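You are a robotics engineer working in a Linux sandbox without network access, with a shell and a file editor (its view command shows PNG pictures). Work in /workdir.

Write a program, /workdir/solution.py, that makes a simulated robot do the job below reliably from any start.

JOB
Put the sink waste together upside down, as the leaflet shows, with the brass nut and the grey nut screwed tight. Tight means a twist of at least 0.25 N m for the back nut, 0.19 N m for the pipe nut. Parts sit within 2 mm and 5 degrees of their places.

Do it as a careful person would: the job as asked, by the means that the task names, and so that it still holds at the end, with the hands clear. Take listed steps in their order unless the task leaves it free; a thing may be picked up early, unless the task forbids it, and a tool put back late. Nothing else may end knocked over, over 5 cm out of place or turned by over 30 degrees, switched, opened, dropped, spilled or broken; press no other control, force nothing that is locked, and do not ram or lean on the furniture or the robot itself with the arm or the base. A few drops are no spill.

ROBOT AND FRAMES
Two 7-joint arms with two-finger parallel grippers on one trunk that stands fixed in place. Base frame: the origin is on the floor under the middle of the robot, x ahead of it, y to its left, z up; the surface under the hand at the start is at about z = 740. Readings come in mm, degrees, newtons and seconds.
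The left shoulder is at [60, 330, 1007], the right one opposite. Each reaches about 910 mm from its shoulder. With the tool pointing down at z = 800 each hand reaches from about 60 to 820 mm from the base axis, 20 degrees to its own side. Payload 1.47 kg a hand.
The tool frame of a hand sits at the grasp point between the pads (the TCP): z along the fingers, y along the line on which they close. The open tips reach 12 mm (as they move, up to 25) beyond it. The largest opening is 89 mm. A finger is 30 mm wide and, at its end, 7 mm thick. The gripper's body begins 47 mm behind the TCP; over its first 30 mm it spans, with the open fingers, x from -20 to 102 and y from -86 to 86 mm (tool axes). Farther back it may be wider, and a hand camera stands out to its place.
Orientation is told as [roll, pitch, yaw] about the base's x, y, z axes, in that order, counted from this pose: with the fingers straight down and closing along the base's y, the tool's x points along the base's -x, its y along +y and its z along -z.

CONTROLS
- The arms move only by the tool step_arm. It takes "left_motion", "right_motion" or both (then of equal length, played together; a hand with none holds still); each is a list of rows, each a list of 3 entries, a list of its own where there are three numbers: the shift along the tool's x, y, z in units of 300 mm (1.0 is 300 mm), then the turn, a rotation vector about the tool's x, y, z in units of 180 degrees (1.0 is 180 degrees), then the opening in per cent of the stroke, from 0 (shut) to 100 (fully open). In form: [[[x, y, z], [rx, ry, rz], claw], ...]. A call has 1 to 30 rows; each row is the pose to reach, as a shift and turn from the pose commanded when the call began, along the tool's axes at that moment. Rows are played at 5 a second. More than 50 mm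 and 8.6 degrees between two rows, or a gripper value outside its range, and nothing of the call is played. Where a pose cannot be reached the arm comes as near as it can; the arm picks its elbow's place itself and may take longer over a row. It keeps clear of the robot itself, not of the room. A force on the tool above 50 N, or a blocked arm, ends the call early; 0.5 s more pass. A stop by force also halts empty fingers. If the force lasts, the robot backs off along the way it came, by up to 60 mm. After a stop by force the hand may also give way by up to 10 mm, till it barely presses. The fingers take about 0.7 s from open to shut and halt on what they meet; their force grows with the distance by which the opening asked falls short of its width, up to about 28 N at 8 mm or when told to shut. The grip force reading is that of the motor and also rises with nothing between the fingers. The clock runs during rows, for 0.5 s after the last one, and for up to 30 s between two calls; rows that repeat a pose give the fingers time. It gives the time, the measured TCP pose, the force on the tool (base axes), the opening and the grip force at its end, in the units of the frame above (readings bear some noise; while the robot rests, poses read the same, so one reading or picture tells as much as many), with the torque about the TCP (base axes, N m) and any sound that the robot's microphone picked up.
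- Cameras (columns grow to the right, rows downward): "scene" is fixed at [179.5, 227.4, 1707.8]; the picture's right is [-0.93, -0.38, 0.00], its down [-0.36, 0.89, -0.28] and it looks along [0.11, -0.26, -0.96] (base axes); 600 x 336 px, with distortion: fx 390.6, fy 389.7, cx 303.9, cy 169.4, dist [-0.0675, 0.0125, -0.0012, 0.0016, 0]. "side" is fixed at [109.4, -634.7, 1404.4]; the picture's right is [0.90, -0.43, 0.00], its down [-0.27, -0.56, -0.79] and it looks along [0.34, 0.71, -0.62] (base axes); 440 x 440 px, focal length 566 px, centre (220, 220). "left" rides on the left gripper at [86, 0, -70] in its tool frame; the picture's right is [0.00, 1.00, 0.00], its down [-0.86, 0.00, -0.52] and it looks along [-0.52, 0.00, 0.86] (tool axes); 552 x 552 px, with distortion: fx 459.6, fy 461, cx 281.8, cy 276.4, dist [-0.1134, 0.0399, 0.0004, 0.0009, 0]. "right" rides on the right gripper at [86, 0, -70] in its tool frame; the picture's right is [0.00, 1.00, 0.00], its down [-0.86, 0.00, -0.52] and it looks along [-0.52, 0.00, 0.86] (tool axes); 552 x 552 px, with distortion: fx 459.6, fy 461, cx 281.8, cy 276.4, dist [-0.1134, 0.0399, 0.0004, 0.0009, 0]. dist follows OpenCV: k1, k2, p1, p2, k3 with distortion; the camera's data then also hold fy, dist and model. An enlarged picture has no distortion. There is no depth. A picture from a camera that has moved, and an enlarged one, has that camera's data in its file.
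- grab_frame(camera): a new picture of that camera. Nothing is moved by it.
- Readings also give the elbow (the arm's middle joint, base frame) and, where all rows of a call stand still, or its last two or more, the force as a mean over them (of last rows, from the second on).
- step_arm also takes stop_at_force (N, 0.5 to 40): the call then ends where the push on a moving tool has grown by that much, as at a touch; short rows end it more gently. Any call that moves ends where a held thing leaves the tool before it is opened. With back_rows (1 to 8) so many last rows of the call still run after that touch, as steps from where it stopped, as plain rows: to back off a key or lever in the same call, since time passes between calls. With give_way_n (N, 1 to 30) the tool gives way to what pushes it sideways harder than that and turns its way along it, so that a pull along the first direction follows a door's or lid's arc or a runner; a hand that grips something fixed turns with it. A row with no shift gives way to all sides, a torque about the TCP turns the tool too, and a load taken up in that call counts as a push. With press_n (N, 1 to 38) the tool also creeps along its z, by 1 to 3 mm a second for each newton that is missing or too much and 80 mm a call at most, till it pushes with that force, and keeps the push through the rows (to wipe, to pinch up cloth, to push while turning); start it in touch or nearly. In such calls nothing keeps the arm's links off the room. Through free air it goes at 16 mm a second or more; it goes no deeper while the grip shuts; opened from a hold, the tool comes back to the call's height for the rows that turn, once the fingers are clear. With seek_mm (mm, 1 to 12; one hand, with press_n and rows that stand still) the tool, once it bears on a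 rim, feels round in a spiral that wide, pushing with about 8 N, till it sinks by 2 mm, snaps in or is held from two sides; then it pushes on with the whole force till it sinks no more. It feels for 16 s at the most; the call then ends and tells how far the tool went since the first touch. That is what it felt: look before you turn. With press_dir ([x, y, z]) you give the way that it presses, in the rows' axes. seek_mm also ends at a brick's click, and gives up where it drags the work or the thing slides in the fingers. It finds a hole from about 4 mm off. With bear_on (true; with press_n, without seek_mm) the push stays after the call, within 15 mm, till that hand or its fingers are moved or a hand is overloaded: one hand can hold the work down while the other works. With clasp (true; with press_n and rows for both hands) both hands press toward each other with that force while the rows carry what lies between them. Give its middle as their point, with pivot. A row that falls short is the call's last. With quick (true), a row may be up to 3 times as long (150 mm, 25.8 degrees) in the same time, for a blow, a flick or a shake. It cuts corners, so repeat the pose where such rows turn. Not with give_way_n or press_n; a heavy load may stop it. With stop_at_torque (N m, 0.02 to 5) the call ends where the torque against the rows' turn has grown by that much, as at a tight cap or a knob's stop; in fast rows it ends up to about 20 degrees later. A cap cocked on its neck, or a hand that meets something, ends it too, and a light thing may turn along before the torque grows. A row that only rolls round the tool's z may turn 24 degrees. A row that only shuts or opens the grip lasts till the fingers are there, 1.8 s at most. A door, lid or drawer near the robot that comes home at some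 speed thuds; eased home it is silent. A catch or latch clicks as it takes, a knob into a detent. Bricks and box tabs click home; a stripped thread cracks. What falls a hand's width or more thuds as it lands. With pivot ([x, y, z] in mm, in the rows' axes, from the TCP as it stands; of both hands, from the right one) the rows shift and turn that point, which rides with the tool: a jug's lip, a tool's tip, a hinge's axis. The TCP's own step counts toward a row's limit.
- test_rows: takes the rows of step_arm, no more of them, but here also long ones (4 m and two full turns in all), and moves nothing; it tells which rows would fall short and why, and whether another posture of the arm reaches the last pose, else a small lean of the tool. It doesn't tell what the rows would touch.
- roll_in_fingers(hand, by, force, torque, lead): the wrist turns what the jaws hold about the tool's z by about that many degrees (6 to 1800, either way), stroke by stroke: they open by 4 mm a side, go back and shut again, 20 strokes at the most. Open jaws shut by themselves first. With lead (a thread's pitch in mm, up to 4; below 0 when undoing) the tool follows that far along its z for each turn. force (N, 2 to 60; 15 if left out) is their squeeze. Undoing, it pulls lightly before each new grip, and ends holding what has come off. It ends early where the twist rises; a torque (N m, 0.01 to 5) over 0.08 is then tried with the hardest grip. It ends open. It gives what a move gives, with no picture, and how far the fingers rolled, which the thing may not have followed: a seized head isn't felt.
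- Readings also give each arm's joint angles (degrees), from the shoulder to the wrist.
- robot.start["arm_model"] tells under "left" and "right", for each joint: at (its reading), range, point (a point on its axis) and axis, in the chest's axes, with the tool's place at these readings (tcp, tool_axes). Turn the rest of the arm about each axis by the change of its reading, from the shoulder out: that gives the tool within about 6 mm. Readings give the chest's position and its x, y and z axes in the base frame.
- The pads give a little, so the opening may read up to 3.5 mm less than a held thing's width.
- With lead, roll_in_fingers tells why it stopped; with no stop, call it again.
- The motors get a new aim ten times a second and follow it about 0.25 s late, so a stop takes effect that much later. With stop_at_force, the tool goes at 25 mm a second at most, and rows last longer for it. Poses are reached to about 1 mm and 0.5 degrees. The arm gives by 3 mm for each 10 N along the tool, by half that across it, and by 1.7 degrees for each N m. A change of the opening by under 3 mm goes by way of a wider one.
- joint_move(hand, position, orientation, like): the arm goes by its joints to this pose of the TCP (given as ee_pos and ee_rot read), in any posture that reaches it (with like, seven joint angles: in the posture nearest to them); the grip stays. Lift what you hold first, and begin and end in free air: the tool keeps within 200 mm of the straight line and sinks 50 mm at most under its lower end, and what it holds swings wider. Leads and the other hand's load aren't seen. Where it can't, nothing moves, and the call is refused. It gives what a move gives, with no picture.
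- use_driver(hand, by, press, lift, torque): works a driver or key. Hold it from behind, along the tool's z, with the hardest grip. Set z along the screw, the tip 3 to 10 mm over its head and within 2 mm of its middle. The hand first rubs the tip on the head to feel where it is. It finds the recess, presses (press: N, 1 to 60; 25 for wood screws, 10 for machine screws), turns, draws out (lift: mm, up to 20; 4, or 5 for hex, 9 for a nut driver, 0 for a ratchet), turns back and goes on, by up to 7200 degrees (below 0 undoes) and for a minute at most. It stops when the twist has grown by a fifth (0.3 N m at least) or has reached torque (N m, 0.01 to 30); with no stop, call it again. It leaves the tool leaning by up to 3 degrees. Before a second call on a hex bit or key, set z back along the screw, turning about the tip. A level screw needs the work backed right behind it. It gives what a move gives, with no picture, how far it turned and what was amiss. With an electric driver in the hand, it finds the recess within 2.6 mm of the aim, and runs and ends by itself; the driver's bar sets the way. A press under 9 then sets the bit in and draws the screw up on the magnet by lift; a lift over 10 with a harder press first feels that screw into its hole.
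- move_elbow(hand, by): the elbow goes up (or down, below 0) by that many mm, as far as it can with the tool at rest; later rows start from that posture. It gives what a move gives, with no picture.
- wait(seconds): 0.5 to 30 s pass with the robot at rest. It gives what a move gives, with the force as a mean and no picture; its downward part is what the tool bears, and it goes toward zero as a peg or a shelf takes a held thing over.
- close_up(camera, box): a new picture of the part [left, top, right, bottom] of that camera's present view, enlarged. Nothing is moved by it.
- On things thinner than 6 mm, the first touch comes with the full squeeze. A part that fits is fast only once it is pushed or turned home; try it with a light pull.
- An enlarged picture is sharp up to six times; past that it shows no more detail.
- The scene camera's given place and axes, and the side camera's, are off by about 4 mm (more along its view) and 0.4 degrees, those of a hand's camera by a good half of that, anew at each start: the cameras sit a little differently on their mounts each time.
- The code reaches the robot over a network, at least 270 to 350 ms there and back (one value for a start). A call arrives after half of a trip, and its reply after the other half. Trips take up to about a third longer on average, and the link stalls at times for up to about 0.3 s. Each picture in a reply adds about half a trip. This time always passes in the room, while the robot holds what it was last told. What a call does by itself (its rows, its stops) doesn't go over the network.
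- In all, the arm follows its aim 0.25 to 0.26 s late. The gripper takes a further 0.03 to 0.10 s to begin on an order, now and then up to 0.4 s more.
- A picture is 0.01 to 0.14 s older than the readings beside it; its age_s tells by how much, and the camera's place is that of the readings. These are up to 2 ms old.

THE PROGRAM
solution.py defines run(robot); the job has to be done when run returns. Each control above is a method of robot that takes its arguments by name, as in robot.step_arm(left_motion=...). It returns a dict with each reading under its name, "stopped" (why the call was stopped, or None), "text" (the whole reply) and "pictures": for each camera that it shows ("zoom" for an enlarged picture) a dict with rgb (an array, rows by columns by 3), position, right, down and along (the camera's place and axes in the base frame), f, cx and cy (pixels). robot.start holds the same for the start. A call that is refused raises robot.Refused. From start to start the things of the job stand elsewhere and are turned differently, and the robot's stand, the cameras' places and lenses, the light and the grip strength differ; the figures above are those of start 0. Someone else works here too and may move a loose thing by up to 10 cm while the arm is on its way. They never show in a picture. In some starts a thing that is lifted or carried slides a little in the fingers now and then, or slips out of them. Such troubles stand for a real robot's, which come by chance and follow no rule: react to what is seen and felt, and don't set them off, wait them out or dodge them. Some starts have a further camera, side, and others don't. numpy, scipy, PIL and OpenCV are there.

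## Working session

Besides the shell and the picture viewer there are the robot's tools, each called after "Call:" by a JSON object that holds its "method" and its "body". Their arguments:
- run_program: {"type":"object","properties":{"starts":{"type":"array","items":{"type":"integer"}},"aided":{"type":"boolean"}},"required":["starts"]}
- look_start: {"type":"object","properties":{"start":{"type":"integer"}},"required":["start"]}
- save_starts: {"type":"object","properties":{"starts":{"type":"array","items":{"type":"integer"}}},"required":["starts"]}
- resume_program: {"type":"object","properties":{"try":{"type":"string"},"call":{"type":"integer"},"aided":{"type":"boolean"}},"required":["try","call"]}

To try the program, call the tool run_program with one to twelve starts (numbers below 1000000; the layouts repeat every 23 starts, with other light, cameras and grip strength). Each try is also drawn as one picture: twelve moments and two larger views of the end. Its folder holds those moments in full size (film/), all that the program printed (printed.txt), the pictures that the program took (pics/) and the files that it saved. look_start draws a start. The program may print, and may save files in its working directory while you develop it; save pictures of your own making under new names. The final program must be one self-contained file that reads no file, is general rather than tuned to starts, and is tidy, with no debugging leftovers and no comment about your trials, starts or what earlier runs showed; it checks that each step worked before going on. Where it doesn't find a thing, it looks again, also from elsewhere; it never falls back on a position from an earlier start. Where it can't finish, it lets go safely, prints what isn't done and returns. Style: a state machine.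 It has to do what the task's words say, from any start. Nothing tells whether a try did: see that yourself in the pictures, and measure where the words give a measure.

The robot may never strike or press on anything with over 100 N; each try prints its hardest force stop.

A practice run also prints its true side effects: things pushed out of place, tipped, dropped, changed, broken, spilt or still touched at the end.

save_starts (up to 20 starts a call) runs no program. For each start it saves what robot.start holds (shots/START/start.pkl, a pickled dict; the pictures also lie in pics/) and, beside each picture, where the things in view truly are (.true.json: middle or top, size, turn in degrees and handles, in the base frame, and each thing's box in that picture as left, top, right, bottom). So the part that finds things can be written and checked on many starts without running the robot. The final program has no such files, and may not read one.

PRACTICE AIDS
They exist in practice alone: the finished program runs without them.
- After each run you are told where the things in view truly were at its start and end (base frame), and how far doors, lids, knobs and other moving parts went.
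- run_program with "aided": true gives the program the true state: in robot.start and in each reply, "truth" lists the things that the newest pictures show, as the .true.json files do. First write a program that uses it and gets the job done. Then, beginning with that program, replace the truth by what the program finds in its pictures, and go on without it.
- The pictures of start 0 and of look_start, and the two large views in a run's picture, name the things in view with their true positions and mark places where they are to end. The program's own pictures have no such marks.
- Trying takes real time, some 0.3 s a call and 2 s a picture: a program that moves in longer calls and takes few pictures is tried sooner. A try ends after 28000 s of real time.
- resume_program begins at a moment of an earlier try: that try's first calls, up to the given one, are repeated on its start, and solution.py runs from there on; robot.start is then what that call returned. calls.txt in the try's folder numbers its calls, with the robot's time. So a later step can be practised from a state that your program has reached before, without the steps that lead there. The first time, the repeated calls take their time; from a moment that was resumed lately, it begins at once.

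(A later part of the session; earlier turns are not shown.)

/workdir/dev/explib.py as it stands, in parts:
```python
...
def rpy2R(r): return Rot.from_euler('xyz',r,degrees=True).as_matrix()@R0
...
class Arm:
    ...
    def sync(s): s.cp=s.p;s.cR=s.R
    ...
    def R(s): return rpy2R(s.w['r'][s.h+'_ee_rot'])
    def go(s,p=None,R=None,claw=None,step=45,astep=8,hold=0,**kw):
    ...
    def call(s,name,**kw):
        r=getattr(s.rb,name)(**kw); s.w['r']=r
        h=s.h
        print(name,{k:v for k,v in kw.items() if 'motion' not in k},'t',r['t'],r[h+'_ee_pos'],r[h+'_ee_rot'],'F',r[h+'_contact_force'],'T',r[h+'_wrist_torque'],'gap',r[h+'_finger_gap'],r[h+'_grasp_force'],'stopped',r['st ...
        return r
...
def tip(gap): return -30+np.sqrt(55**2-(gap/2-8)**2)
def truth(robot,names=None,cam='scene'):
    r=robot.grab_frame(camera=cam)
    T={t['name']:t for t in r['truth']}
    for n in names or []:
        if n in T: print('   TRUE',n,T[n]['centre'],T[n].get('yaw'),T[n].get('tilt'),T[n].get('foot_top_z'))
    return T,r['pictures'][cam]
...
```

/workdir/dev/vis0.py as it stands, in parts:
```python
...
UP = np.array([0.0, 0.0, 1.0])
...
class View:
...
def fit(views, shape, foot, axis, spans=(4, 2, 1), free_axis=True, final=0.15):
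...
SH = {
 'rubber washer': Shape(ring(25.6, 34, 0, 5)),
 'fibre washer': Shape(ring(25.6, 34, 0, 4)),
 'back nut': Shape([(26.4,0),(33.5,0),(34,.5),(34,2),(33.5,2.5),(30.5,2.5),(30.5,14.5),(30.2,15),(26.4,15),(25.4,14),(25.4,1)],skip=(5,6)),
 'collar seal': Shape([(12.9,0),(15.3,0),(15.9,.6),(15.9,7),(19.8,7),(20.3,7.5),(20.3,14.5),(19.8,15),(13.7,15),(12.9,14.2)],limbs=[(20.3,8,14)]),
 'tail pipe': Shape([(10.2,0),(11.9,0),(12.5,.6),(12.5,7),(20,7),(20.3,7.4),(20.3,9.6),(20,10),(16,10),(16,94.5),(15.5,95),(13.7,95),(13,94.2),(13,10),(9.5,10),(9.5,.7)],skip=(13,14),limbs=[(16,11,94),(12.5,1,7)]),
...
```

```bash
cd /workdir; cat > dev/t1.py <<'E'
import sys,pickle,time; sys.path.insert(0,'dev')
from vis0 import *
np.set_printoptions(precision=2,suppress=True,linewidth=200)
d='runs/010_start8/'
c=np.array([530,-60,748.])
for n in [f'a{k}' for k in range(12)]+[f'b{k}' for k in range(15)]:
    out=[]
    for t in 'zf':
        pic=pickle.load(open(d+t+n+'.pkl','rb'));v=View(pic)
        f,a,s=fit([v],SH['sink waste'],c,UP,spans=(4,2,1,1))
        top=f+a*23
        out+= [top-c-[0,0,23],np.degrees(a[:2]),round(s,2)]
    err=pic['tp']-pic['cp']
    print(n,*out,'| err',err,'via cmd',out[0]-err,'cam',pic['tR'].T@(pic['position']-pic['tp']),(pic['cR'].T@(pic['position']-pic['cp'])))
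E
python3 dev/t1.py; grep -A1 -E '^(step_arm|wait)' runs/010_start8/printed.txt | cut -c1-100 | head -50
```

```text
a0 [0.64 0.38 0.84] [-0.4  0.2] 0.62 [0.25 0.4  1.17] [0.31 0.03] 0.39 | err [ 0.27  0.86 -0.68] via cmd [ 0.37 -0.48  1.52] cam [ 85.6  -0.1 -70.3] [ 85.33   0.76 -69.62]
a1 [0.78 0.49 1.09] [-0.43  0.2 ] 0.61 [0.39 0.53 1.38] [ 0.18 -0.04] 0.38 | err [ 0.71 -0.63 -1.33] via cmd [0.07 1.12 2.42] cam [ 85.8   0.2 -70.4] [ 85.09  -0.43 -69.07]
a2 [0.59 0.62 1.07] [-0.4   0.19] 0.61 [-0.    0.6   1.55] [0.27 0.04] 0.39 | err [ 0.03 -0.36 -0.79] via cmd [0.56 0.98 1.86] cam [ 85.5   0.4 -70.6] [ 85.47   0.04 -69.81]
a3 [0.53 0.65 1.17] [-0.39  0.19] 0.61 [0.2  0.62 1.34] [0.25 0.1 ] 0.38 | err [ 0.57  0.87 -0.51] via cmd [-0.04 -0.22  1.68] cam [ 85.9   0.1 -70.5] [ 85.33   0.97 -69.99]
a4 [0.65 0.6  1.01] [-0.4   0.22] 0.61 [0.06 0.64 1.48] [0.41 0.08] 0.39 | err [-0.03  0.16 -1.  ] via cmd [0.69 0.44 2.  ] cam [ 85.8   0.5 -70.5] [ 85.83   0.66 -69.5 ]
a5 [0.64 0.55 1.01] [-0.41  0.19] 0.62 [0.35 0.61 1.17] [ 0.14 -0.07] 0.39 | err [-1.02 -0.33 -1.21] via cmd [1.65 0.88 2.23] cam [ 85.7   0.1 -70.5] [ 86.72  -0.23 -69.29]
a6 [0.33 0.45 1.36] [-0.45  0.23] 0.63 [0.13 0.51 1.38] [0.38 0.07] 0.39 | err [-1.06 -0.33 -0.38] via cmd [1.39 0.77 1.74] cam [ 85.9   0.2 -70.7] [ 86.96  -0.13 -70.32]
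a7 [0.68 0.44 1.23] [-0.43  0.2 ] 0.63 [0.18 0.46 1.5 ] [ 0.22 -0.01] 0.39 | err [-1.2   0.39 -0.67] via cmd [1.89 0.04 1.9 ] cam [ 85.6   0.  -70.4] [ 86.8    0.39 -69.73]
a8 [0.65 0.59 1.07] [-0.38  0.18] 0.62 [0.28 0.69 1.26] [0.48 0.14] 0.38 | err [-1.32 -0.21 -0.72] via cmd [1.98 0.8  1.79] cam [ 85.7   0.1 -70.3] [ 87.02  -0.11 -69.58]
a9 [0.79 0.59 1.05] [-0.34  0.22] 0.6 [0.75 0.67 0.96] [ 0.08 -0.04] 0.38 | err [-1.19 -0.97 -0.91] via cmd [1.98 1.55 1.96] cam [ 85.5   0.2 -70.6] [ 86.69  -0.77 -69.69]
a10 [0.56 0.32 1.16] [-0.42  0.23] 0.62 [0.23 0.36 1.35] [0.19 0.09] 0.38 | err [-1.16 -1.8  -1.3 ] via cmd [1.72 2.12 2.46] cam [ 85.4  -0.1 -70.7] [ 86.56  -1.9  -69.4 ]
a11 [0.58 0.32 1.14] [-0.4   0.21] 0.61 [0.1  0.33 1.49] [0.24 0.13] 0.38 | err [-1.16 -1.8  -1.3 ] via cmd [1.74 2.12 2.44] cam [ 85.4  -0.1 -70.7] [ 86.56  -1.9  -69.4 ]
b0 [0.56 0.32 1.16] [-0.41  0.22] 0.62 [0.18 0.36 1.4 ] [0.21 0.08] 0.38 | err [-1.16 -1.8  -1.3 ] via cmd [1.72 2.12 2.46] cam [ 85.4  -0.1 -70.7] [ 86.56  -1.9  -69.4 ]
b1 [1.04 0.33 0.46] [-0.07  0.2 ] 0.53 [ 1.06  0.37 -0.31] [0.04 0.19] 0.37 | err [-0.33 -0.6  -0.68] via cmd [1.37 0.93 1.14] cam [ 85.68   0.12 -70.59] [ 85.82  -0.4  -69.68]
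b2 [1.18 0.03 1.05] [-0.27  0.17] 0.62 [ 2.34 -0.05 -0.67] [-0.42 -0.11] 0.29 | err [-0.9 -0.2 -0.2] via cmd [2.08 0.23 1.25] cam [ 85.48  -0.18 -70.55] [ 86.5  -0.8 -70.2]
b3 [ 0.61 -0.11  1.14] [-0.15  0.4 ] 0.63 [ 0.68 -0.32  0.77] [-0.11 -0.12] 0.43 | err [-0.68  0.93  0.5 ] via cmd [ 1.29 -1.04  0.64] cam [ 85.96   0.07 -70.6 ] [ 87.35  -0.24 -70.8 ]
b4 [ 0.84 -0.62  0.61] [-0.09  0.12] 0.51 [ 0.75 -0.53  0.62] [ 0.01 -0.17] 0.35 | err [-0.17  0.45  0.02] via cmd [ 1.   -1.07  0.59] cam [ 86.02   0.15 -70.8 ] [ 86.34  -0.23 -70.77]
b5 [ 0.69 -0.71  1.28] [-0.07  0.31] 0.63 [ 0.42 -0.46  1.36] [-0.11 -0.39] 0.3 | err [-0.8 -0.5  0.7] via cmd [ 1.49 -0.21  0.58] cam [ 85.68   0.12 -70.6 ] [ 85.4   -0.92 -71.6 ]
b6 [ 0.14 -0.45  1.17] [0.18 0.35] 0.59 [ 0.17 -0.13  1.37] [ 0.04 -0.  ] 0.4 | err [-0.22 -0.37  0.6 ] via cmd [ 0.36 -0.08  0.57] cam [ 85.86  -0.16 -70.65] [ 85.3   -0.31 -71.4 ]
b7 [-0.2  -0.79  0.75] [-0.11  0.14] 0.53 [-0.26 -0.48  0.66] [-0.15 -0.17] 0.38 | err [ 0.57 -0.55 -0.58] via cmd [-0.77 -0.24  1.33] cam [ 85.86  -0.08 -70.63] [ 85.44   0.44 -70.19]
b8 [ 0.02 -1.    0.93] [0.14 0.25] 0.6 [ 0.27 -0.52  1.04] [-0.02 -0.93] 0.29 | err [-1.1 -0.5  2.5] via cmd [ 1.12 -0.49 -1.57] cam [ 85.71   0.09 -70.35] [ 84.6   -0.46 -73.  ]
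b9 [-0.24 -0.39  0.88] [ 0.24 -0.03] 0.64 [ 0.17 -0.3   1.26] [0.24 0.07] 0.41 | err [ 0.76 -0.1   0.4 ] via cmd [-1.   -0.29  0.48] cam [ 85.68  -0.   -70.55] [ 86.56   0.1  -70.8 ]
b10 [-0.9  -0.19  0.49] [-0.15 -0.02] 0.58 [-0.79  0.    0.1 ] [-0.31 -0.01] 0.41 | err [ 0.23  1.3  -1.58] via cmd [-1.13 -1.49  2.07] cam [ 85.62  -0.03 -70.74] [ 85.17  -1.   -69.22]
b11 [-0.44 -0.13  1.15] [ 0.19 -0.04] 0.66 [0.47 0.01 2.  ] [0.21 0.11] 0.31 | err [-1.3 -0.8 -1.4] via cmd [0.86 0.67 2.55] cam [ 85.5   -0.43 -70.7 ] [ 84.2   0.1 -69.3]
b12 [-0.58  0.09  0.86] [ 0.13 -0.24] 0.63 [-0.37 -0.21  1.11] [ 0.01 -0.21] 0.42 | err [-1.85 -0.55 -0.1 ] via cmd [1.27 0.64 0.96] cam [ 85.79   0.09 -70.5 ] [ 85.02   1.44 -70.4 ]
b13 [-0.74  0.44  0.55] [-0.23  0.03] 0.58 [-0.63  0.49  0.08] [-0.3   0.17] 0.4 | err [-0.42  1.22 -0.08] via cmd [-0.33 -0.78  0.63] cam [ 85.68   0.02 -70.61] [ 84.55  -0.03 -71.05]
b14 [-0.53  0.21  0.92] [ 0.1 -0.2] 0.64 [-0.42 -0.    0.86] [-0.36 -0.19] 0.33 | err [-0.21  1.36  0.2 ] via cmd [-0.32 -1.15  0.72] cam [ 85.61   0.46 -70.5 ] [ 84.43  -0.68 -70.7 ]
step_arm {} t 2.6 [400.3, 480.9, 1054.3] [-0.2, 0.1, 0.0] F [0.0, -0.2, 0.3] T [0.04, -0.04, 0.0] ga
     err [ 0.3  0.9 -1.7] [-0.2  0.1  0. ]
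step_arm {} t 5.0 [523.4, -59.6, 853.4] [0.0, 0.0, 0.0] F [0.3, 0.9, 0.4] T [0.01, -0.01, 0.0] gap 8
     err [ 0.6  0.4 -1.5] [0. 0. 0.]
step_arm {} t 6.0 [523.3, -59.6, 853.3] [0.0, 0.0, 0.0] F [-0.7, -0.1, 0.0] T [0.02, -0.03, 0.0] gap
     err [ 0.3  0.9 -0.7] [0. 0. 0.]
wait {'seconds': 0.5} t 7.4 [523.3, -59.6, 853.3] [0.0, 0.0, 0.0] F [-0.3, 0.4, -0.3] T [0.02, 0.02,
     err [ 0.3  0.9 -0.7] [0. 0. 0.]
step_arm {} t 10.5 [522.4, -60.0, 854.4] [0.0, 0.0, 0.0] F [0.0, 1.2, -0.2] T [-0.01, 0.01, -0.02] g
     err [ 0.6 -0.6 -1.3] [0. 0. 0.]
wait {'seconds': 0.5} t 11.9 [522.5, -60.0, 854.4] [0.0, 0.0, 0.0] F [-0.2, 0.0, 0.8] T [0.02, 0.0, 
     err [ 0.7 -0.6 -1.3] [0. 0. 0.]
step_arm {} t 14.4 [523.0, -59.9, 854.1] [0.0, 0.0, 0.0] F [0.8, 1.1, -0.1] T [0.0, -0.02, 0.02] gap
     err [ 0.  -0.4 -0.9] [0. 0. 0.]
wait {'seconds': 0.5} t 15.7 [523.0, -59.9, 854.2] [0.0, 0.0, 0.0] F [0.7, 0.1, 0.0] T [-0.01, 0.01,
     err [ 0.  -0.4 -0.8] [0. 0. 0.]
step_arm {} t 18.9 [524.2, -58.5, 853.4] [0.0, 0.0, 0.0] F [0.7, 0.3, -0.3] T [-0.02, -0.01, 0.0] ga
     err [ 0.6  0.9 -0.5] [0. 0. 0.]
wait {'seconds': 0.5} t 20.2 [524.2, -58.5, 853.4] [0.0, 0.0, 0.0] F [-0.6, -1.0, 0.0] T [-0.01, 0.0
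     err [ 0.6  0.9 -0.5] [0. 0. 0.]
step_arm {} t 22.9 [526.2, -64.2, 856.3] [0.0, 0.0, 0.0] F [-0.9, 0.0, 0.3] T [0.0, -0.01, 0.03] gap
     err [-0.1  0.5 -0.9] [0. 0. 0.]
wait {'seconds': 0.5} t 24.2 [526.3, -64.5, 856.2] [0.0, 0.0, 0.0] F [-0.9, -0.2, 0.0] T [-0.02, 0.0
     err [-0.   0.2 -1. ] [0. 0. 0.]
step_arm {} t 27.3 [518.5, -56.7, 854.1] [0.0, 0.0, 0.0] F [-0.8, 0.3, 1.0] T [0.0, 0.01, 0.02] gap 
     err [-1.  -0.3 -1.2] [0. 0. 0.]
wait {'seconds': 0.5} t 28.7 [518.5, -56.7, 854.1] [0.0, 0.0, 0.0] F [0.0, 0.9, 0.5] T [0.01, 0.03, 
     err [-1.  -0.3 -1.2] [0. 0. 0.]
step_arm {} t 31.2 [519.3, -60.8, 849.6] [0.0, 0.1, 0.1] F [-0.2, 0.7, -0.2] T [0.0, -0.03, 0.01] ga
     err [-1.5 -0.  -0.6] [-0.   0.1  0.1]
wait {'seconds': 0.5} t 32.6 [519.7, -61.1, 849.8] [0.0, 0.0, 0.0] F [0.3, -0.8, 0.8] T [0.02, 0.0, 
     err [-1.1 -0.3 -0.4] [0. 0. 0.]
step_arm {} t 35.7 [517.9, -58.0, 855.7] [0.0, 0.0, 0.0] F [-0.3, 0.4, 0.5] T [0.02, 0.02, 0.01] gap
     err [-1.1  0.3 -0.7] [0. 0. 0.]
wait {'seconds': 0.5} t 37.1 [517.8, -57.9, 855.7] [0.0, 0.0, 0.0] F [-0.6, 0.9, -0.3] T [-0.01, 0.0
     err [-1.2  0.4 -0.7] [0. 0. 0.]
step_arm {} t 39.5 [524.8, -63.5, 869.3] [0.1, 0.0, 0.1] F [-1.1, 0.2, 0.2] T [0.0, -0.02, 0.02] gap
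     err [-1.4 -0.  -0.5] [0.1 0.  0.1]
wait {'seconds': 0.5} t 40.9 [524.9, -63.7, 869.1] [0.0, 0.0, 0.0] F [-0.4, 0.2, 0.2] T [0.01, 0.0, 
     err [-1.3 -0.2 -0.7] [0. 0. 0.]
step_arm {} t 44.1 [536.1, -55.5, 858.4] [0.0, 0.0, 0.0] F [0.4, -0.2, 0.8] T [0.0, -0.01, 0.01] gap
     err [-1.1 -1.1 -1. ] [0. 0. 0.]
wait {'seconds': 0.5} t 45.4 [536.0, -55.4, 858.5] [0.0, 0.0, 0.0] F [-0.1, 0.4, 0.0] T [0.03, 0.04,
     err [-1.2 -1.  -0.9] [0. 0. 0.]
step_arm {} t 47.9 [521.5, -61.9, 853.7] [0.0, -0.1, 0.0] F [0.0, 0.2, -0.6] T [-0.01, 0.02, -0.01] 
     err [-1.3 -1.9 -1.2] [ 0.  -0.1  0. ]
wait {'seconds': 0.5} t 49.3 [521.6, -61.8, 853.6] [0.0, 0.0, 0.0] F [-0.3, 0.0, 0.9] T [0.03, -0.01
     err [-1.2 -1.8 -1.3] [0. 0. 0.]
step_arm {} t 52.5 [521.6, -61.8, 853.6] [0.0, 0.0, 0.0] F [0.5, -0.1, 0.0] T [0.0, 0.03, 0.01] gap 
     err [-1.2 -1.8 -1.3] [0. 0. 0.]
```

```bash
cd /workdir; cat > dev/e1.py <<'E'
def run(robot):
    r=robot.start
    P=lambda r:np.array(r['right_ee_pos'])
    def trial(name,rowsf,n=14,**kw):
        nonlocal r
        E=[];Q=[]
        for k in range(n):
            rows=rowsf(k); p0=P(r); R=rpy2R(r['right_ee_rot'])
            r=robot.step_arm(right_motion=[[list(np.array(d)/300),list(np.array(a)/180),100] for d,a in rows],**kw)
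            E.append(P(r)-p0-R@np.array(rows[-1][0],float)); Q.append(Rot.from_matrix(R.T@rpy2R(r['right_ee_rot'])).as_rotvec(degrees=True)-rows[-1][1])
        E=np.array(E);print(name,'rms',np.sqrt((E**2).mean(0)).round(2),'rot',np.sqrt((np.array(Q)**2).mean(0)).round(2),'t',r['t']);print('   x',E[:,0].round(1).tolist());print('   y',E[:,1].round(1).tolist());print('   z',E[:,2].round(1).tolist())
    Z=[0,0,0]
    sg=lambda k:(-1)**k
    for a in (0.05,0.2,0.5,1,3,10):
        trial(f'z {a}',lambda k:[([0,0,a*sg(k)],Z)]*3)
    for a in (0.2,0.5):
        trial(f'x {a}',lambda k:[([a*sg(k),0,0],Z)]*3)
    trial('z 10 in 10 rows',lambda k:[([0,0,(j+1)*sg(k)],Z) for j in range(10)])
    trial('z 4 in 20 rows',lambda k:[([0,0,(j+1)*.2*sg(k)],Z) for j in range(20)],n=8)
    trial('z 10 stop',lambda k:[([0,0,5*(j+1)*sg(k)],Z) for j in range(2)],stop_at_force=5)
    trial('rot 5',lambda k:[(Z,[0,0,5*sg(k)])]*3)
    trial('rot .5',lambda k:[(Z,[0,.5*sg(k),0])]*3)
    trial('press',lambda k:[(Z,Z)]*1 if k%2==0 else [([0,0,-10],Z)],n=6,press_n=3)
E
cat dev/explib.py dev/e1.py > solution.py
```

```text
(no output)
```

Call:
{"method": "run_program", "body": {"starts": [0], "aided": true}}

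```text
start 0: the program ran to its end; ended at 307 s after 182 calls; force stops 0; side effects: none; picture: runs/011_start0/film.png
truly, at the start (base frame, mm): rubber washer middle [430.0, 175.0, 758.0], turned -90.0 degrees; fibre washer middle [335.0, 175.0, 758.0], turned -90.0 degrees; collar seal middle [236.0, 165.0, 747.0], turned 45.0 degrees; tail pipe middle [373.0, -180.0, 795.0], turned 45.0 degrees; trap nut middle [247.0, -183.0, 750.0], turned -47.0 degrees; cone seal middle [321.0, 93.0, 755.0], turned 125.0 degrees; back nut middle [425.0, 87.0, 755.0], turned -90.0 degrees; pipe nut middle [479.0, -26.0, 761.0], turned 149.0 degrees; teal cloth middle [383.0, 334.0, 758.0]; sink waste middle [380.0, -10.0, 771.0], turned -90.0 degrees; parts board middle [380.0, -10.0, 748.0], turned -90.0 degrees; leaflet middle [667.0, -12.0, 873.0], turned -91.0 degrees; orange towel middle [624.0, 346.0, 760.0]; linen tray middle [480.0, -390.0, 763.0], turned -90.0 degrees
truly, at the end (base frame, mm): rubber washer middle [430.0, 175.0, 758.0], turned -90.0 degrees; fibre washer middle [335.0, 175.0, 758.0], turned -90.0 degrees; collar seal middle [236.0, 165.0, 747.0], turned 45.0 degrees; tail pipe middle [373.0, -180.0, 795.0], turned 45.0 degrees; trap nut middle [247.0, -183.0, 750.0], turned -47.0 degrees; cone seal middle [321.0, 93.0, 755.0], turned 125.0 degrees; back nut middle [425.0, 87.0, 755.0], turned -90.0 degrees; pipe nut middle [479.0, -26.0, 761.0], turned 149.0 degrees; teal cloth middle [383.0, 334.0, 758.0]; sink waste middle [380.0, -10.0, 771.0], turned -90.0 degrees; parts board middle [380.0, -10.0, 748.0], turned -90.0 degrees; orange towel middle [624.0, 346.0, 760.0]; leaflet middle [667.0, -12.0, 873.0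], turned -91.0 degrees
1, 0.3, 0.1, 0.0, -0.9, 0.6, -0.2]
z 10 rms [0.3  0.33 0.3 ] rot [0. 0. 0.] t 122.8
   x [0.3, 0.1, 0.1, -0.3, 0.2, -0.2, -0.1, 0.0, 0.1, 0.0, 0.0, -0.7, 0.7, -0.1]
   y [0.0, 0.3, 0.0, -0.2, 0.1, 0.0, -0.3, -0.2, 0.3, -0.2, 0.2, 0.7, -0.8, 0.0]
   z [-0.1, 0.4, 0.5, -0.4, -0.1, 0.1, -0.4, 0.2, -0.4, -0.1, -0.2, 0.4, -0.2, 0.1]
x 0.2 rms [0.2  0.07 0.3 ] rot [0. 0. 0.] t 143.3
   x [0.2, -0.2, 0.2, -0.2, 0.2, -0.2, 0.2, -0.2, 0.2, -0.2, 0.2, -0.2, 0.2, -0.2]
   y [0.0, -0.1, 0.0, 0.0, 0.0, 0.0, 0.0, 0.1, -0.1, 0.0, 0.1, 0.0, -0.1, 0.1]
   z [-0.1, 0.0, 0.0, 0.0, 0.0, 0.0, 0.0, 1.1, -0.1, 0.0, 0.0, 0.0, 0.0, 0.0]
x 0.5 rms [0.48 0.21 0.22] rot [0. 0. 0.] t 163.8
   x [0.5, -0.5, 0.5, -0.5, -0.3, 0.5, 0.5, -0.5, 0.5, -0.5, 0.5, -0.5, -0.5, 0.3]
   y [0.0, -0.1, 0.0, 0.1, -0.3, 0.4, 0.0, 0.0, 0.0, 0.0, 0.0, 0.0, -0.4, 0.4]
   z [0.0, 0.0, 0.0, 0.0, -0.8, 0.2, 0.0, 0.0, 0.0, 0.0, 0.0, 0.0, 0.0, 0.0]
z 10 in 10 rows rms [0.21 0.27 0.56] rot [0.   0.   0.04] t 203.7
   x [0.2, -0.3, 0.2, -0.5, 0.2, 0.1, 0.1, -0.2, -0.1, 0.1, 0.2, -0.2, 0.0, -0.1]
   y [0.2, -0.3, 0.5, -0.2, -0.1, 0.2, -0.3, -0.4, 0.3, 0.0, 0.3, -0.3, 0.1, -0.1]
   z [-0.5, 0.5, -0.1, -0.6, 0.0, 0.8, -0.9, 0.9, 0.0, -0.5, 0.9, -0.4, 0.1, -0.2]
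z 4 in 20 rows rms [0.11 0.09 0.65] rot [0. 0. 0.] t 242.4
   x [0.0, -0.1, 0.2, -0.1, -0.2, 0.0, 0.0, 0.0]
   y [0.0, 0.0, 0.1, -0.1, -0.2, 0.0, 0.1, 0.0]
   z [-0.3, 0.1, 1.0, -0.9, -0.1, 0.0, 0.8, -0.9]
z 10 stop rms [0.36 0.31 0.58] rot [0.   0.   0.04] t 260.0
   x [0.0, 0.0, 0.8, -0.4, 0.3, -0.1, 0.3, 0.1, -0.8, 0.2, 0.3, 0.0, 0.0, -0.1]
   y [0.2, -0.3, -0.6, 0.6, -0.1, -0.3, 0.4, -0.1, 0.2, -0.2, 0.3, 0.1, -0.1, 0.0]
   z [0.1, -0.5, 0.4, 0.1, 0.1, -0.4, -0.1, 0.7, -0.7, 1.5, -0.9, 0.1, -0.1, -0.1]
rot 5 rms [0.06 0.05 0.07] rot [0.   0.   0.18] t 280.4
   x [0.1, 0.0, 0.0, -0.1, 0.0, 0.0, 0.0, -0.1, 0.1, -0.1, 0.0, 0.0, 0.0, 0.0]
   y [0.1, 0.0, 0.0, 0.1, -0.1, 0.1, 0.0, 0.0, 0.0, 0.0, 0.0, 0.0, 0.0, 0.0]
   z [0.2, 0.0, 0.0, 0.0, 0.0, 0.0, 0.0, 0.0, -0.1, 0.1, 0.1, 0.0, 0.0, 0.0]
rot .5 rms [0.19 0.07 0.15] rot [0.2  0.   0.04] t 300.8
   x [0.1, -0.2, 0.2, -0.2, 0.2, -0.2, 0.2, -0.2, 0.2, -0.2, 0.2, -0.1, 0.2, -0.2]
   y [0.1, -0.1, 0.1, -0.1, 0.1, 0.0, 0.0, 0.0, 0.0, 0.0, 0.0, -0.1, 0.1, 0.0]
   z [0.0, -0.1, 0.2, -0.2, 0.2, -0.2, 0.2, -0.1, 0.1, -0.1, 0.1, -0.2, 0.1, -0.1]
press rms [0.22 0.2  1.28] rot [0.08 0.   0.  ] t 307.3
   x [0.1, 0.0, 0.1, 0.0, 0.1, -0.5]
   y [0.2, -0.2, -0.2, 0.1, -0.3, 0.1]
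   z [-1.4, -1.8, -1.0, -1.1, -1.2, -1.0]
```

```bash
cd /workdir; head -22 runs/011_start0/printed.txt
```

```text
z 0.05 rms [0.03 0.08 0.05] rot [0. 0. 0.] t 20.5
   x [-0.1, 0.0, 0.0, 0.0, 0.0, 0.0, 0.0, 0.0, 0.0, 0.0, 0.0, 0.0, 0.0, 0.0]
   y [-0.2, 0.1, 0.0, 0.0, 0.0, 0.0, 0.0, -0.1, 0.1, 0.0, 0.0, -0.1, 0.1, 0.0]
   z [0.0, -0.0, 0.0, -0.0, 0.0, -0.0, 0.0, -0.0, 0.0, -0.0, 0.0, -0.0, 0.0, -0.0]
z 0.2 rms [0.   0.07 0.2 ] rot [0. 0. 0.] t 41.0
   x [0.0, 0.0, 0.0, 0.0, 0.0, 0.0, 0.0, 0.0, 0.0, 0.0, 0.0, 0.0, 0.0, 0.0]
   y [0.0, -0.1, 0.1, 0.0, 0.0, 0.0, 0.0, 0.0, -0.1, 0.1, 0.0, -0.1, 0.1, 0.0]
   z [0.2, -0.2, 0.2, -0.2, 0.2, -0.2, 0.2, -0.2, 0.2, -0.2, 0.2, -0.2, 0.2, -0.2]
z 0.5 rms [0.03 0.05 0.51] rot [0. 0. 0.] t 61.6
   x [0.0, 0.0, 0.1, 0.0, 0.0, 0.0, 0.0, 0.0, 0.0, 0.0, 0.0, 0.0, 0.0, 0.0]
   y [0.0, 0.0, -0.1, -0.1, 0.0, 0.0, 0.1, 0.0, 0.0, -0.1, 0.0, 0.0, 0.0, 0.0]
   z [0.5, -0.5, -0.5, 0.6, 0.5, -0.5, 0.5, -0.5, 0.5, -0.5, 0.5, -0.5, 0.5, -0.5]
z 1 rms [0.15 0.13 0.09] rot [0. 0. 0.] t 81.9
   x [-0.1, 0.0, 0.0, 0.0, -0.1, 0.1, 0.1, -0.4, 0.1, 0.1, 0.2, -0.2, 0.1, 0.1]
   y [0.0, 0.1, 0.0, 0.1, -0.1, -0.1, -0.1, 0.3, -0.1, 0.1, 0.1, -0.2, -0.1, 0.0]
   z [-0.1, 0.0, 0.0, 0.0, 0.0, 0.0, 0.0, 0.0, -0.1, 0.0, 0.0, 0.0, 0.1, -0.3]
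z 3 rms [0.3  0.18 0.4 ] rot [0. 0. 0.] t 102.4
   x [-0.1, -0.1, 0.0, 0.0, 0.0, -0.2, 0.0, 1.0, -0.3, -0.2, -0.1, 0.0, 0.1, -0.2]
   y [0.0, 0.0, 0.0, 0.1, -0.3, 0.1, 0.0, 0.4, -0.1, 0.2, 0.0, -0.3, 0.2, -0.1]
   z [0.7, -0.2, 0.3, -0.4, -0.1, 0.3, -0.2, -0.1, 0.3, 0.1, 0.0, -0.9, 0.6, -0.2]
z 10 rms [0.3  0.33 0.3 ] rot [0. 0. 0.] t 122.8
   x [0.3, 0.1, 0.1, -0.3, 0.2, -0.2, -0.1, 0.0, 0.1, 0.0, 0.0, -0.7, 0.7, -0.1]
```

```bash
cd /workdir; cat > dev/e1.py <<'E'
def row(d=(0,0,0),a=0,c=0): return [[x/300 for x in d],[0,0,a/180],c]
def run(robot):
    w={'r':robot.wait(seconds=0.5)}
    Rr=Arm(robot,'right',w);L=Arm(robot,'left',w)
    n='back nut'
    L.call('step_arm',left_motion=[row(c=84)]*2)
    dz=4.5
    for k in range(14):
        T,_=truth(robot,[n,'sink waste','fibre washer','parts board'],'left')
        c=T[n]['centre']
        L.sync(); L.go([c[0],c[1],T[n]['foot_top_z'][0]+4+tip(62)],rpy2R([0,0,120]),claw=84,astep=8,hold=1)
        L.call('step_arm',left_motion=[row()]*2)
        r=L.call('step_arm',left_motion=[row((0,0,dz))]*3)
        r=L.call('step_arm',left_motion=[row((0,0,j/15),8*j) for j in range(1,16)],stop_at_torque=0.35)
        st=r['stopped']
        r=L.call('wait',seconds=1)
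        if k==0: print(r['text'])
        F=r['left_mean force'][2]
        L.call('step_arm',left_motion=[row((0,0,-F*.3))]*2)
        L.call('step_arm',left_motion=[row(c=84)]*2)
        if st: break
        if k>=7: dz=8
    T,_=truth(robot,[n,'sink waste','fibre washer','parts board'],'left')
E
cat dev/explib.py dev/e1.py > solution.py
```

```text
(no output)
```

Call:
{"method": "resume_program", "body": {"try": "008_start0", "call": 40, "aided": true}}

```text
start 0: the program ran to its end; ended at 303 s after 115 calls; force stops 0; side effects: none; picture: runs/012_start0/film.png
truly, at the start (base frame, mm): rubber washer middle [430.0, 175.0, 758.0], turned -90.0 degrees; fibre washer middle [335.0, 175.0, 758.0], turned -90.0 degrees; collar seal middle [236.0, 165.0, 747.0], turned 45.0 degrees; tail pipe middle [373.0, -180.0, 795.0], turned 45.0 degrees; trap nut middle [247.0, -183.0, 750.0], turned -47.0 degrees; cone seal middle [321.0, 93.0, 755.0], turned 125.0 degrees; back nut middle [425.0, 87.0, 755.0], turned -90.0 degrees; pipe nut middle [479.0, -26.0, 761.0], turned 149.0 degrees; teal cloth middle [383.0, 334.0, 758.0]; sink waste middle [380.0, -10.0, 771.0], turned -90.0 degrees; parts board middle [380.0, -10.0, 748.0], turned -90.0 degrees; leaflet middle [667.0, -12.0, 873.0], turned -91.0 degrees; orange towel middle [624.0, 346.0, 760.0]; linen tray middle [480.0, -390.0, 763.0], turned -90.0 degrees
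truly, at the end (base frame, mm): rubber washer middle [376.0, -14.0, 753.0], turned 35.0 degrees; fibre washer middle [376.0, -15.0, 758.0], turned 32.0 degrees; collar seal middle [236.0, 165.0, 747.0], turned 45.0 degrees; tail pipe middle [373.0, -181.0, 795.0], turned 45.0 degrees; trap nut middle [247.0, -183.0, 750.0], turned -47.0 degrees; cone seal middle [321.0, 92.0, 755.0], turned 125.0 degrees; back nut middle [376.0, -15.0, 767.0], turned 35.0 degrees; pipe nut middle [479.0, -27.0, 761.0], turned 149.0 degrees; sink waste middle [376.0, -15.0, 771.0], turned 39.0 degrees; parts board middle [380.0, -11.0, 748.0], turned -90.0 degrees; leaflet middle [667.0, -12.0, 873.0], turned -91.0 degrees; linen tray middle [480.0, -390.0, 763.0], turned -90.0 degrees; teal cloth middle [383.0, 334.0, 758.0]; divider middle [390.0, -550.0, 774.0], turned 0.0 degrees; divider middle [390.0, -595.0, 774.0], turned 0.0 degrees; slotted block middle [390.0, -595.0, 749.0], turned 0.0 degrees
6.0]
step_arm {} t 271.9 [377.9, -12.8, 780.5] [-0.1, -0.1, 120.2] F [-0.7, -1.3, 0.0] T [0.01, 0.03, 0.0] gap 75.1 0.1 stopped None []
     err [-1.1  2.2 -4.5] [ 0.1 -0.   0.2]
step_arm {} t 274.1 [379.1, -14.1, 784.3] [-0.1, 0.1, 120.2] F [0.2, 1.8, 8.8] T [-0.03, 0.12, 0.02] gap 61.9 27.5 stopped None []
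step_arm {} t 275.6 [379.1, -14.2, 784.2] [-0.1, 0.3, 120.2] F [-2.1, 8.4, 27.2] T [0.05, 0.22, 0.06] gap 61.9 27.7 stopped None []
step_arm {'stop_at_torque': 0.35} t 279.8 [379.6, -17.2, 783.6] [-0.1, -0.5, 0.2] F [-1.5, 1.5, 21.2] T [-0.56, 0.09, 0.14] gap 61.9 27.8 stopped None []
wait {'seconds': 1} t 281.6 [380.3, -17.7, 783.5] [-0.1, -0.6, 0.0] F [2.1, -4.6, 17.9] T [0.44, -0.07, -0.12] gap 61.9 27.9 stopped None []
step_arm {} t 282.9 [379.4, -15.5, 783.8] [0.0, -0.3, 0.0] F [1.6, -3.2, 8.3] T [0.2, 0.0, -0.03] gap 61.9 27.4 stopped None []
step_arm {} t 285.2 [379.3, -15.2, 783.8] [0.0, -0.3, 0.0] F [-0.7, 0.1, -0.1] T [0.0, -0.02, 0.01] gap 74.3 0.0 stopped None []
   TRUE back nut [379.0, -15.0, 767.0] 154.0 0 [760.0, 775.0]
   TRUE sink waste [379.0, -15.0, 771.0] 157.0 0 [748.0, 794.0]
   TRUE fibre washer [379.0, -15.0, 758.0] 151.0 0 [756.0, 760.0]
   TRUE parts board [380.0, -11.0, 748.0] -90.0 0 [740.0, 756.0]
step_arm {} t 290.0 [377.5, -12.4, 778.1] [0.4, -0.5, 120.0] F [-1.0, 0.5, -0.4] T [-0.02, -0.03, -0.01] gap 74.3 0.1 stopped None []
     err [-1.5  2.6 -5.9] [0.2 0.6 0. ]
step_arm {} t 291.9 [377.3, -12.7, 778.2] [0.4, -0.5, 119.9] F [0.4, -0.4, 2.8] T [-0.04, 0.07, -0.03] gap 66.6 28.1 stopped None []
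step_arm {} t 293.4 [377.5, -13.5, 777.5] [-0.3, -0.4, 120.0] F [-3.3, 5.6, 17.9] T [0.23, -0.14, 0.1] gap 66.6 28.3 stopped None []
step_arm {'stop_at_torque': 0.35} t 297.2 [380.7, -15.1, 776.2] [-1.0, -0.2, 0.4] F [3.2, 0.8, 15.4] T [-0.4, -0.01, 0.18] gap 67.3 27.7 stopped None []
wait {'seconds': 1} t 299.1 [380.7, -15.1, 776.2] [-1.0, -0.2, 0.3] F [3.4, 0.9, 14.2] T [-0.42, -0.06, 0.15] gap 67.3 28.0 stopped None []
step_arm {} t 300.3 [379.2, -14.6, 776.5] [-0.7, -0.1, 0.1] F [2.2, -0.4, 6.6] T [-0.38, -0.07, 0.09] gap 67.3 27.1 stopped None []
step_arm {} t 302.2 [379.0, -14.3, 776.4] [-0.9, -0.1, 0.1] F [0.0, -0.3, -0.7] T [0.02, -0.01, 0.0] gap 74.2 0.1 stopped None []
   TRUE back nut [376.0, -15.0, 767.0] 35.0 0 [760.0, 775.0]
   TRUE sink waste [376.0, -15.0, 771.0] 39.0 0 [748.0, 794.0]
   TRUE fibre washer [376.0, -15.0, 758.0] 32.0 0 [756.0, 760.0]
   TRUE parts board [380.0, -11.0, 748.0] -90.0 0 [740.0, 756.0]
```

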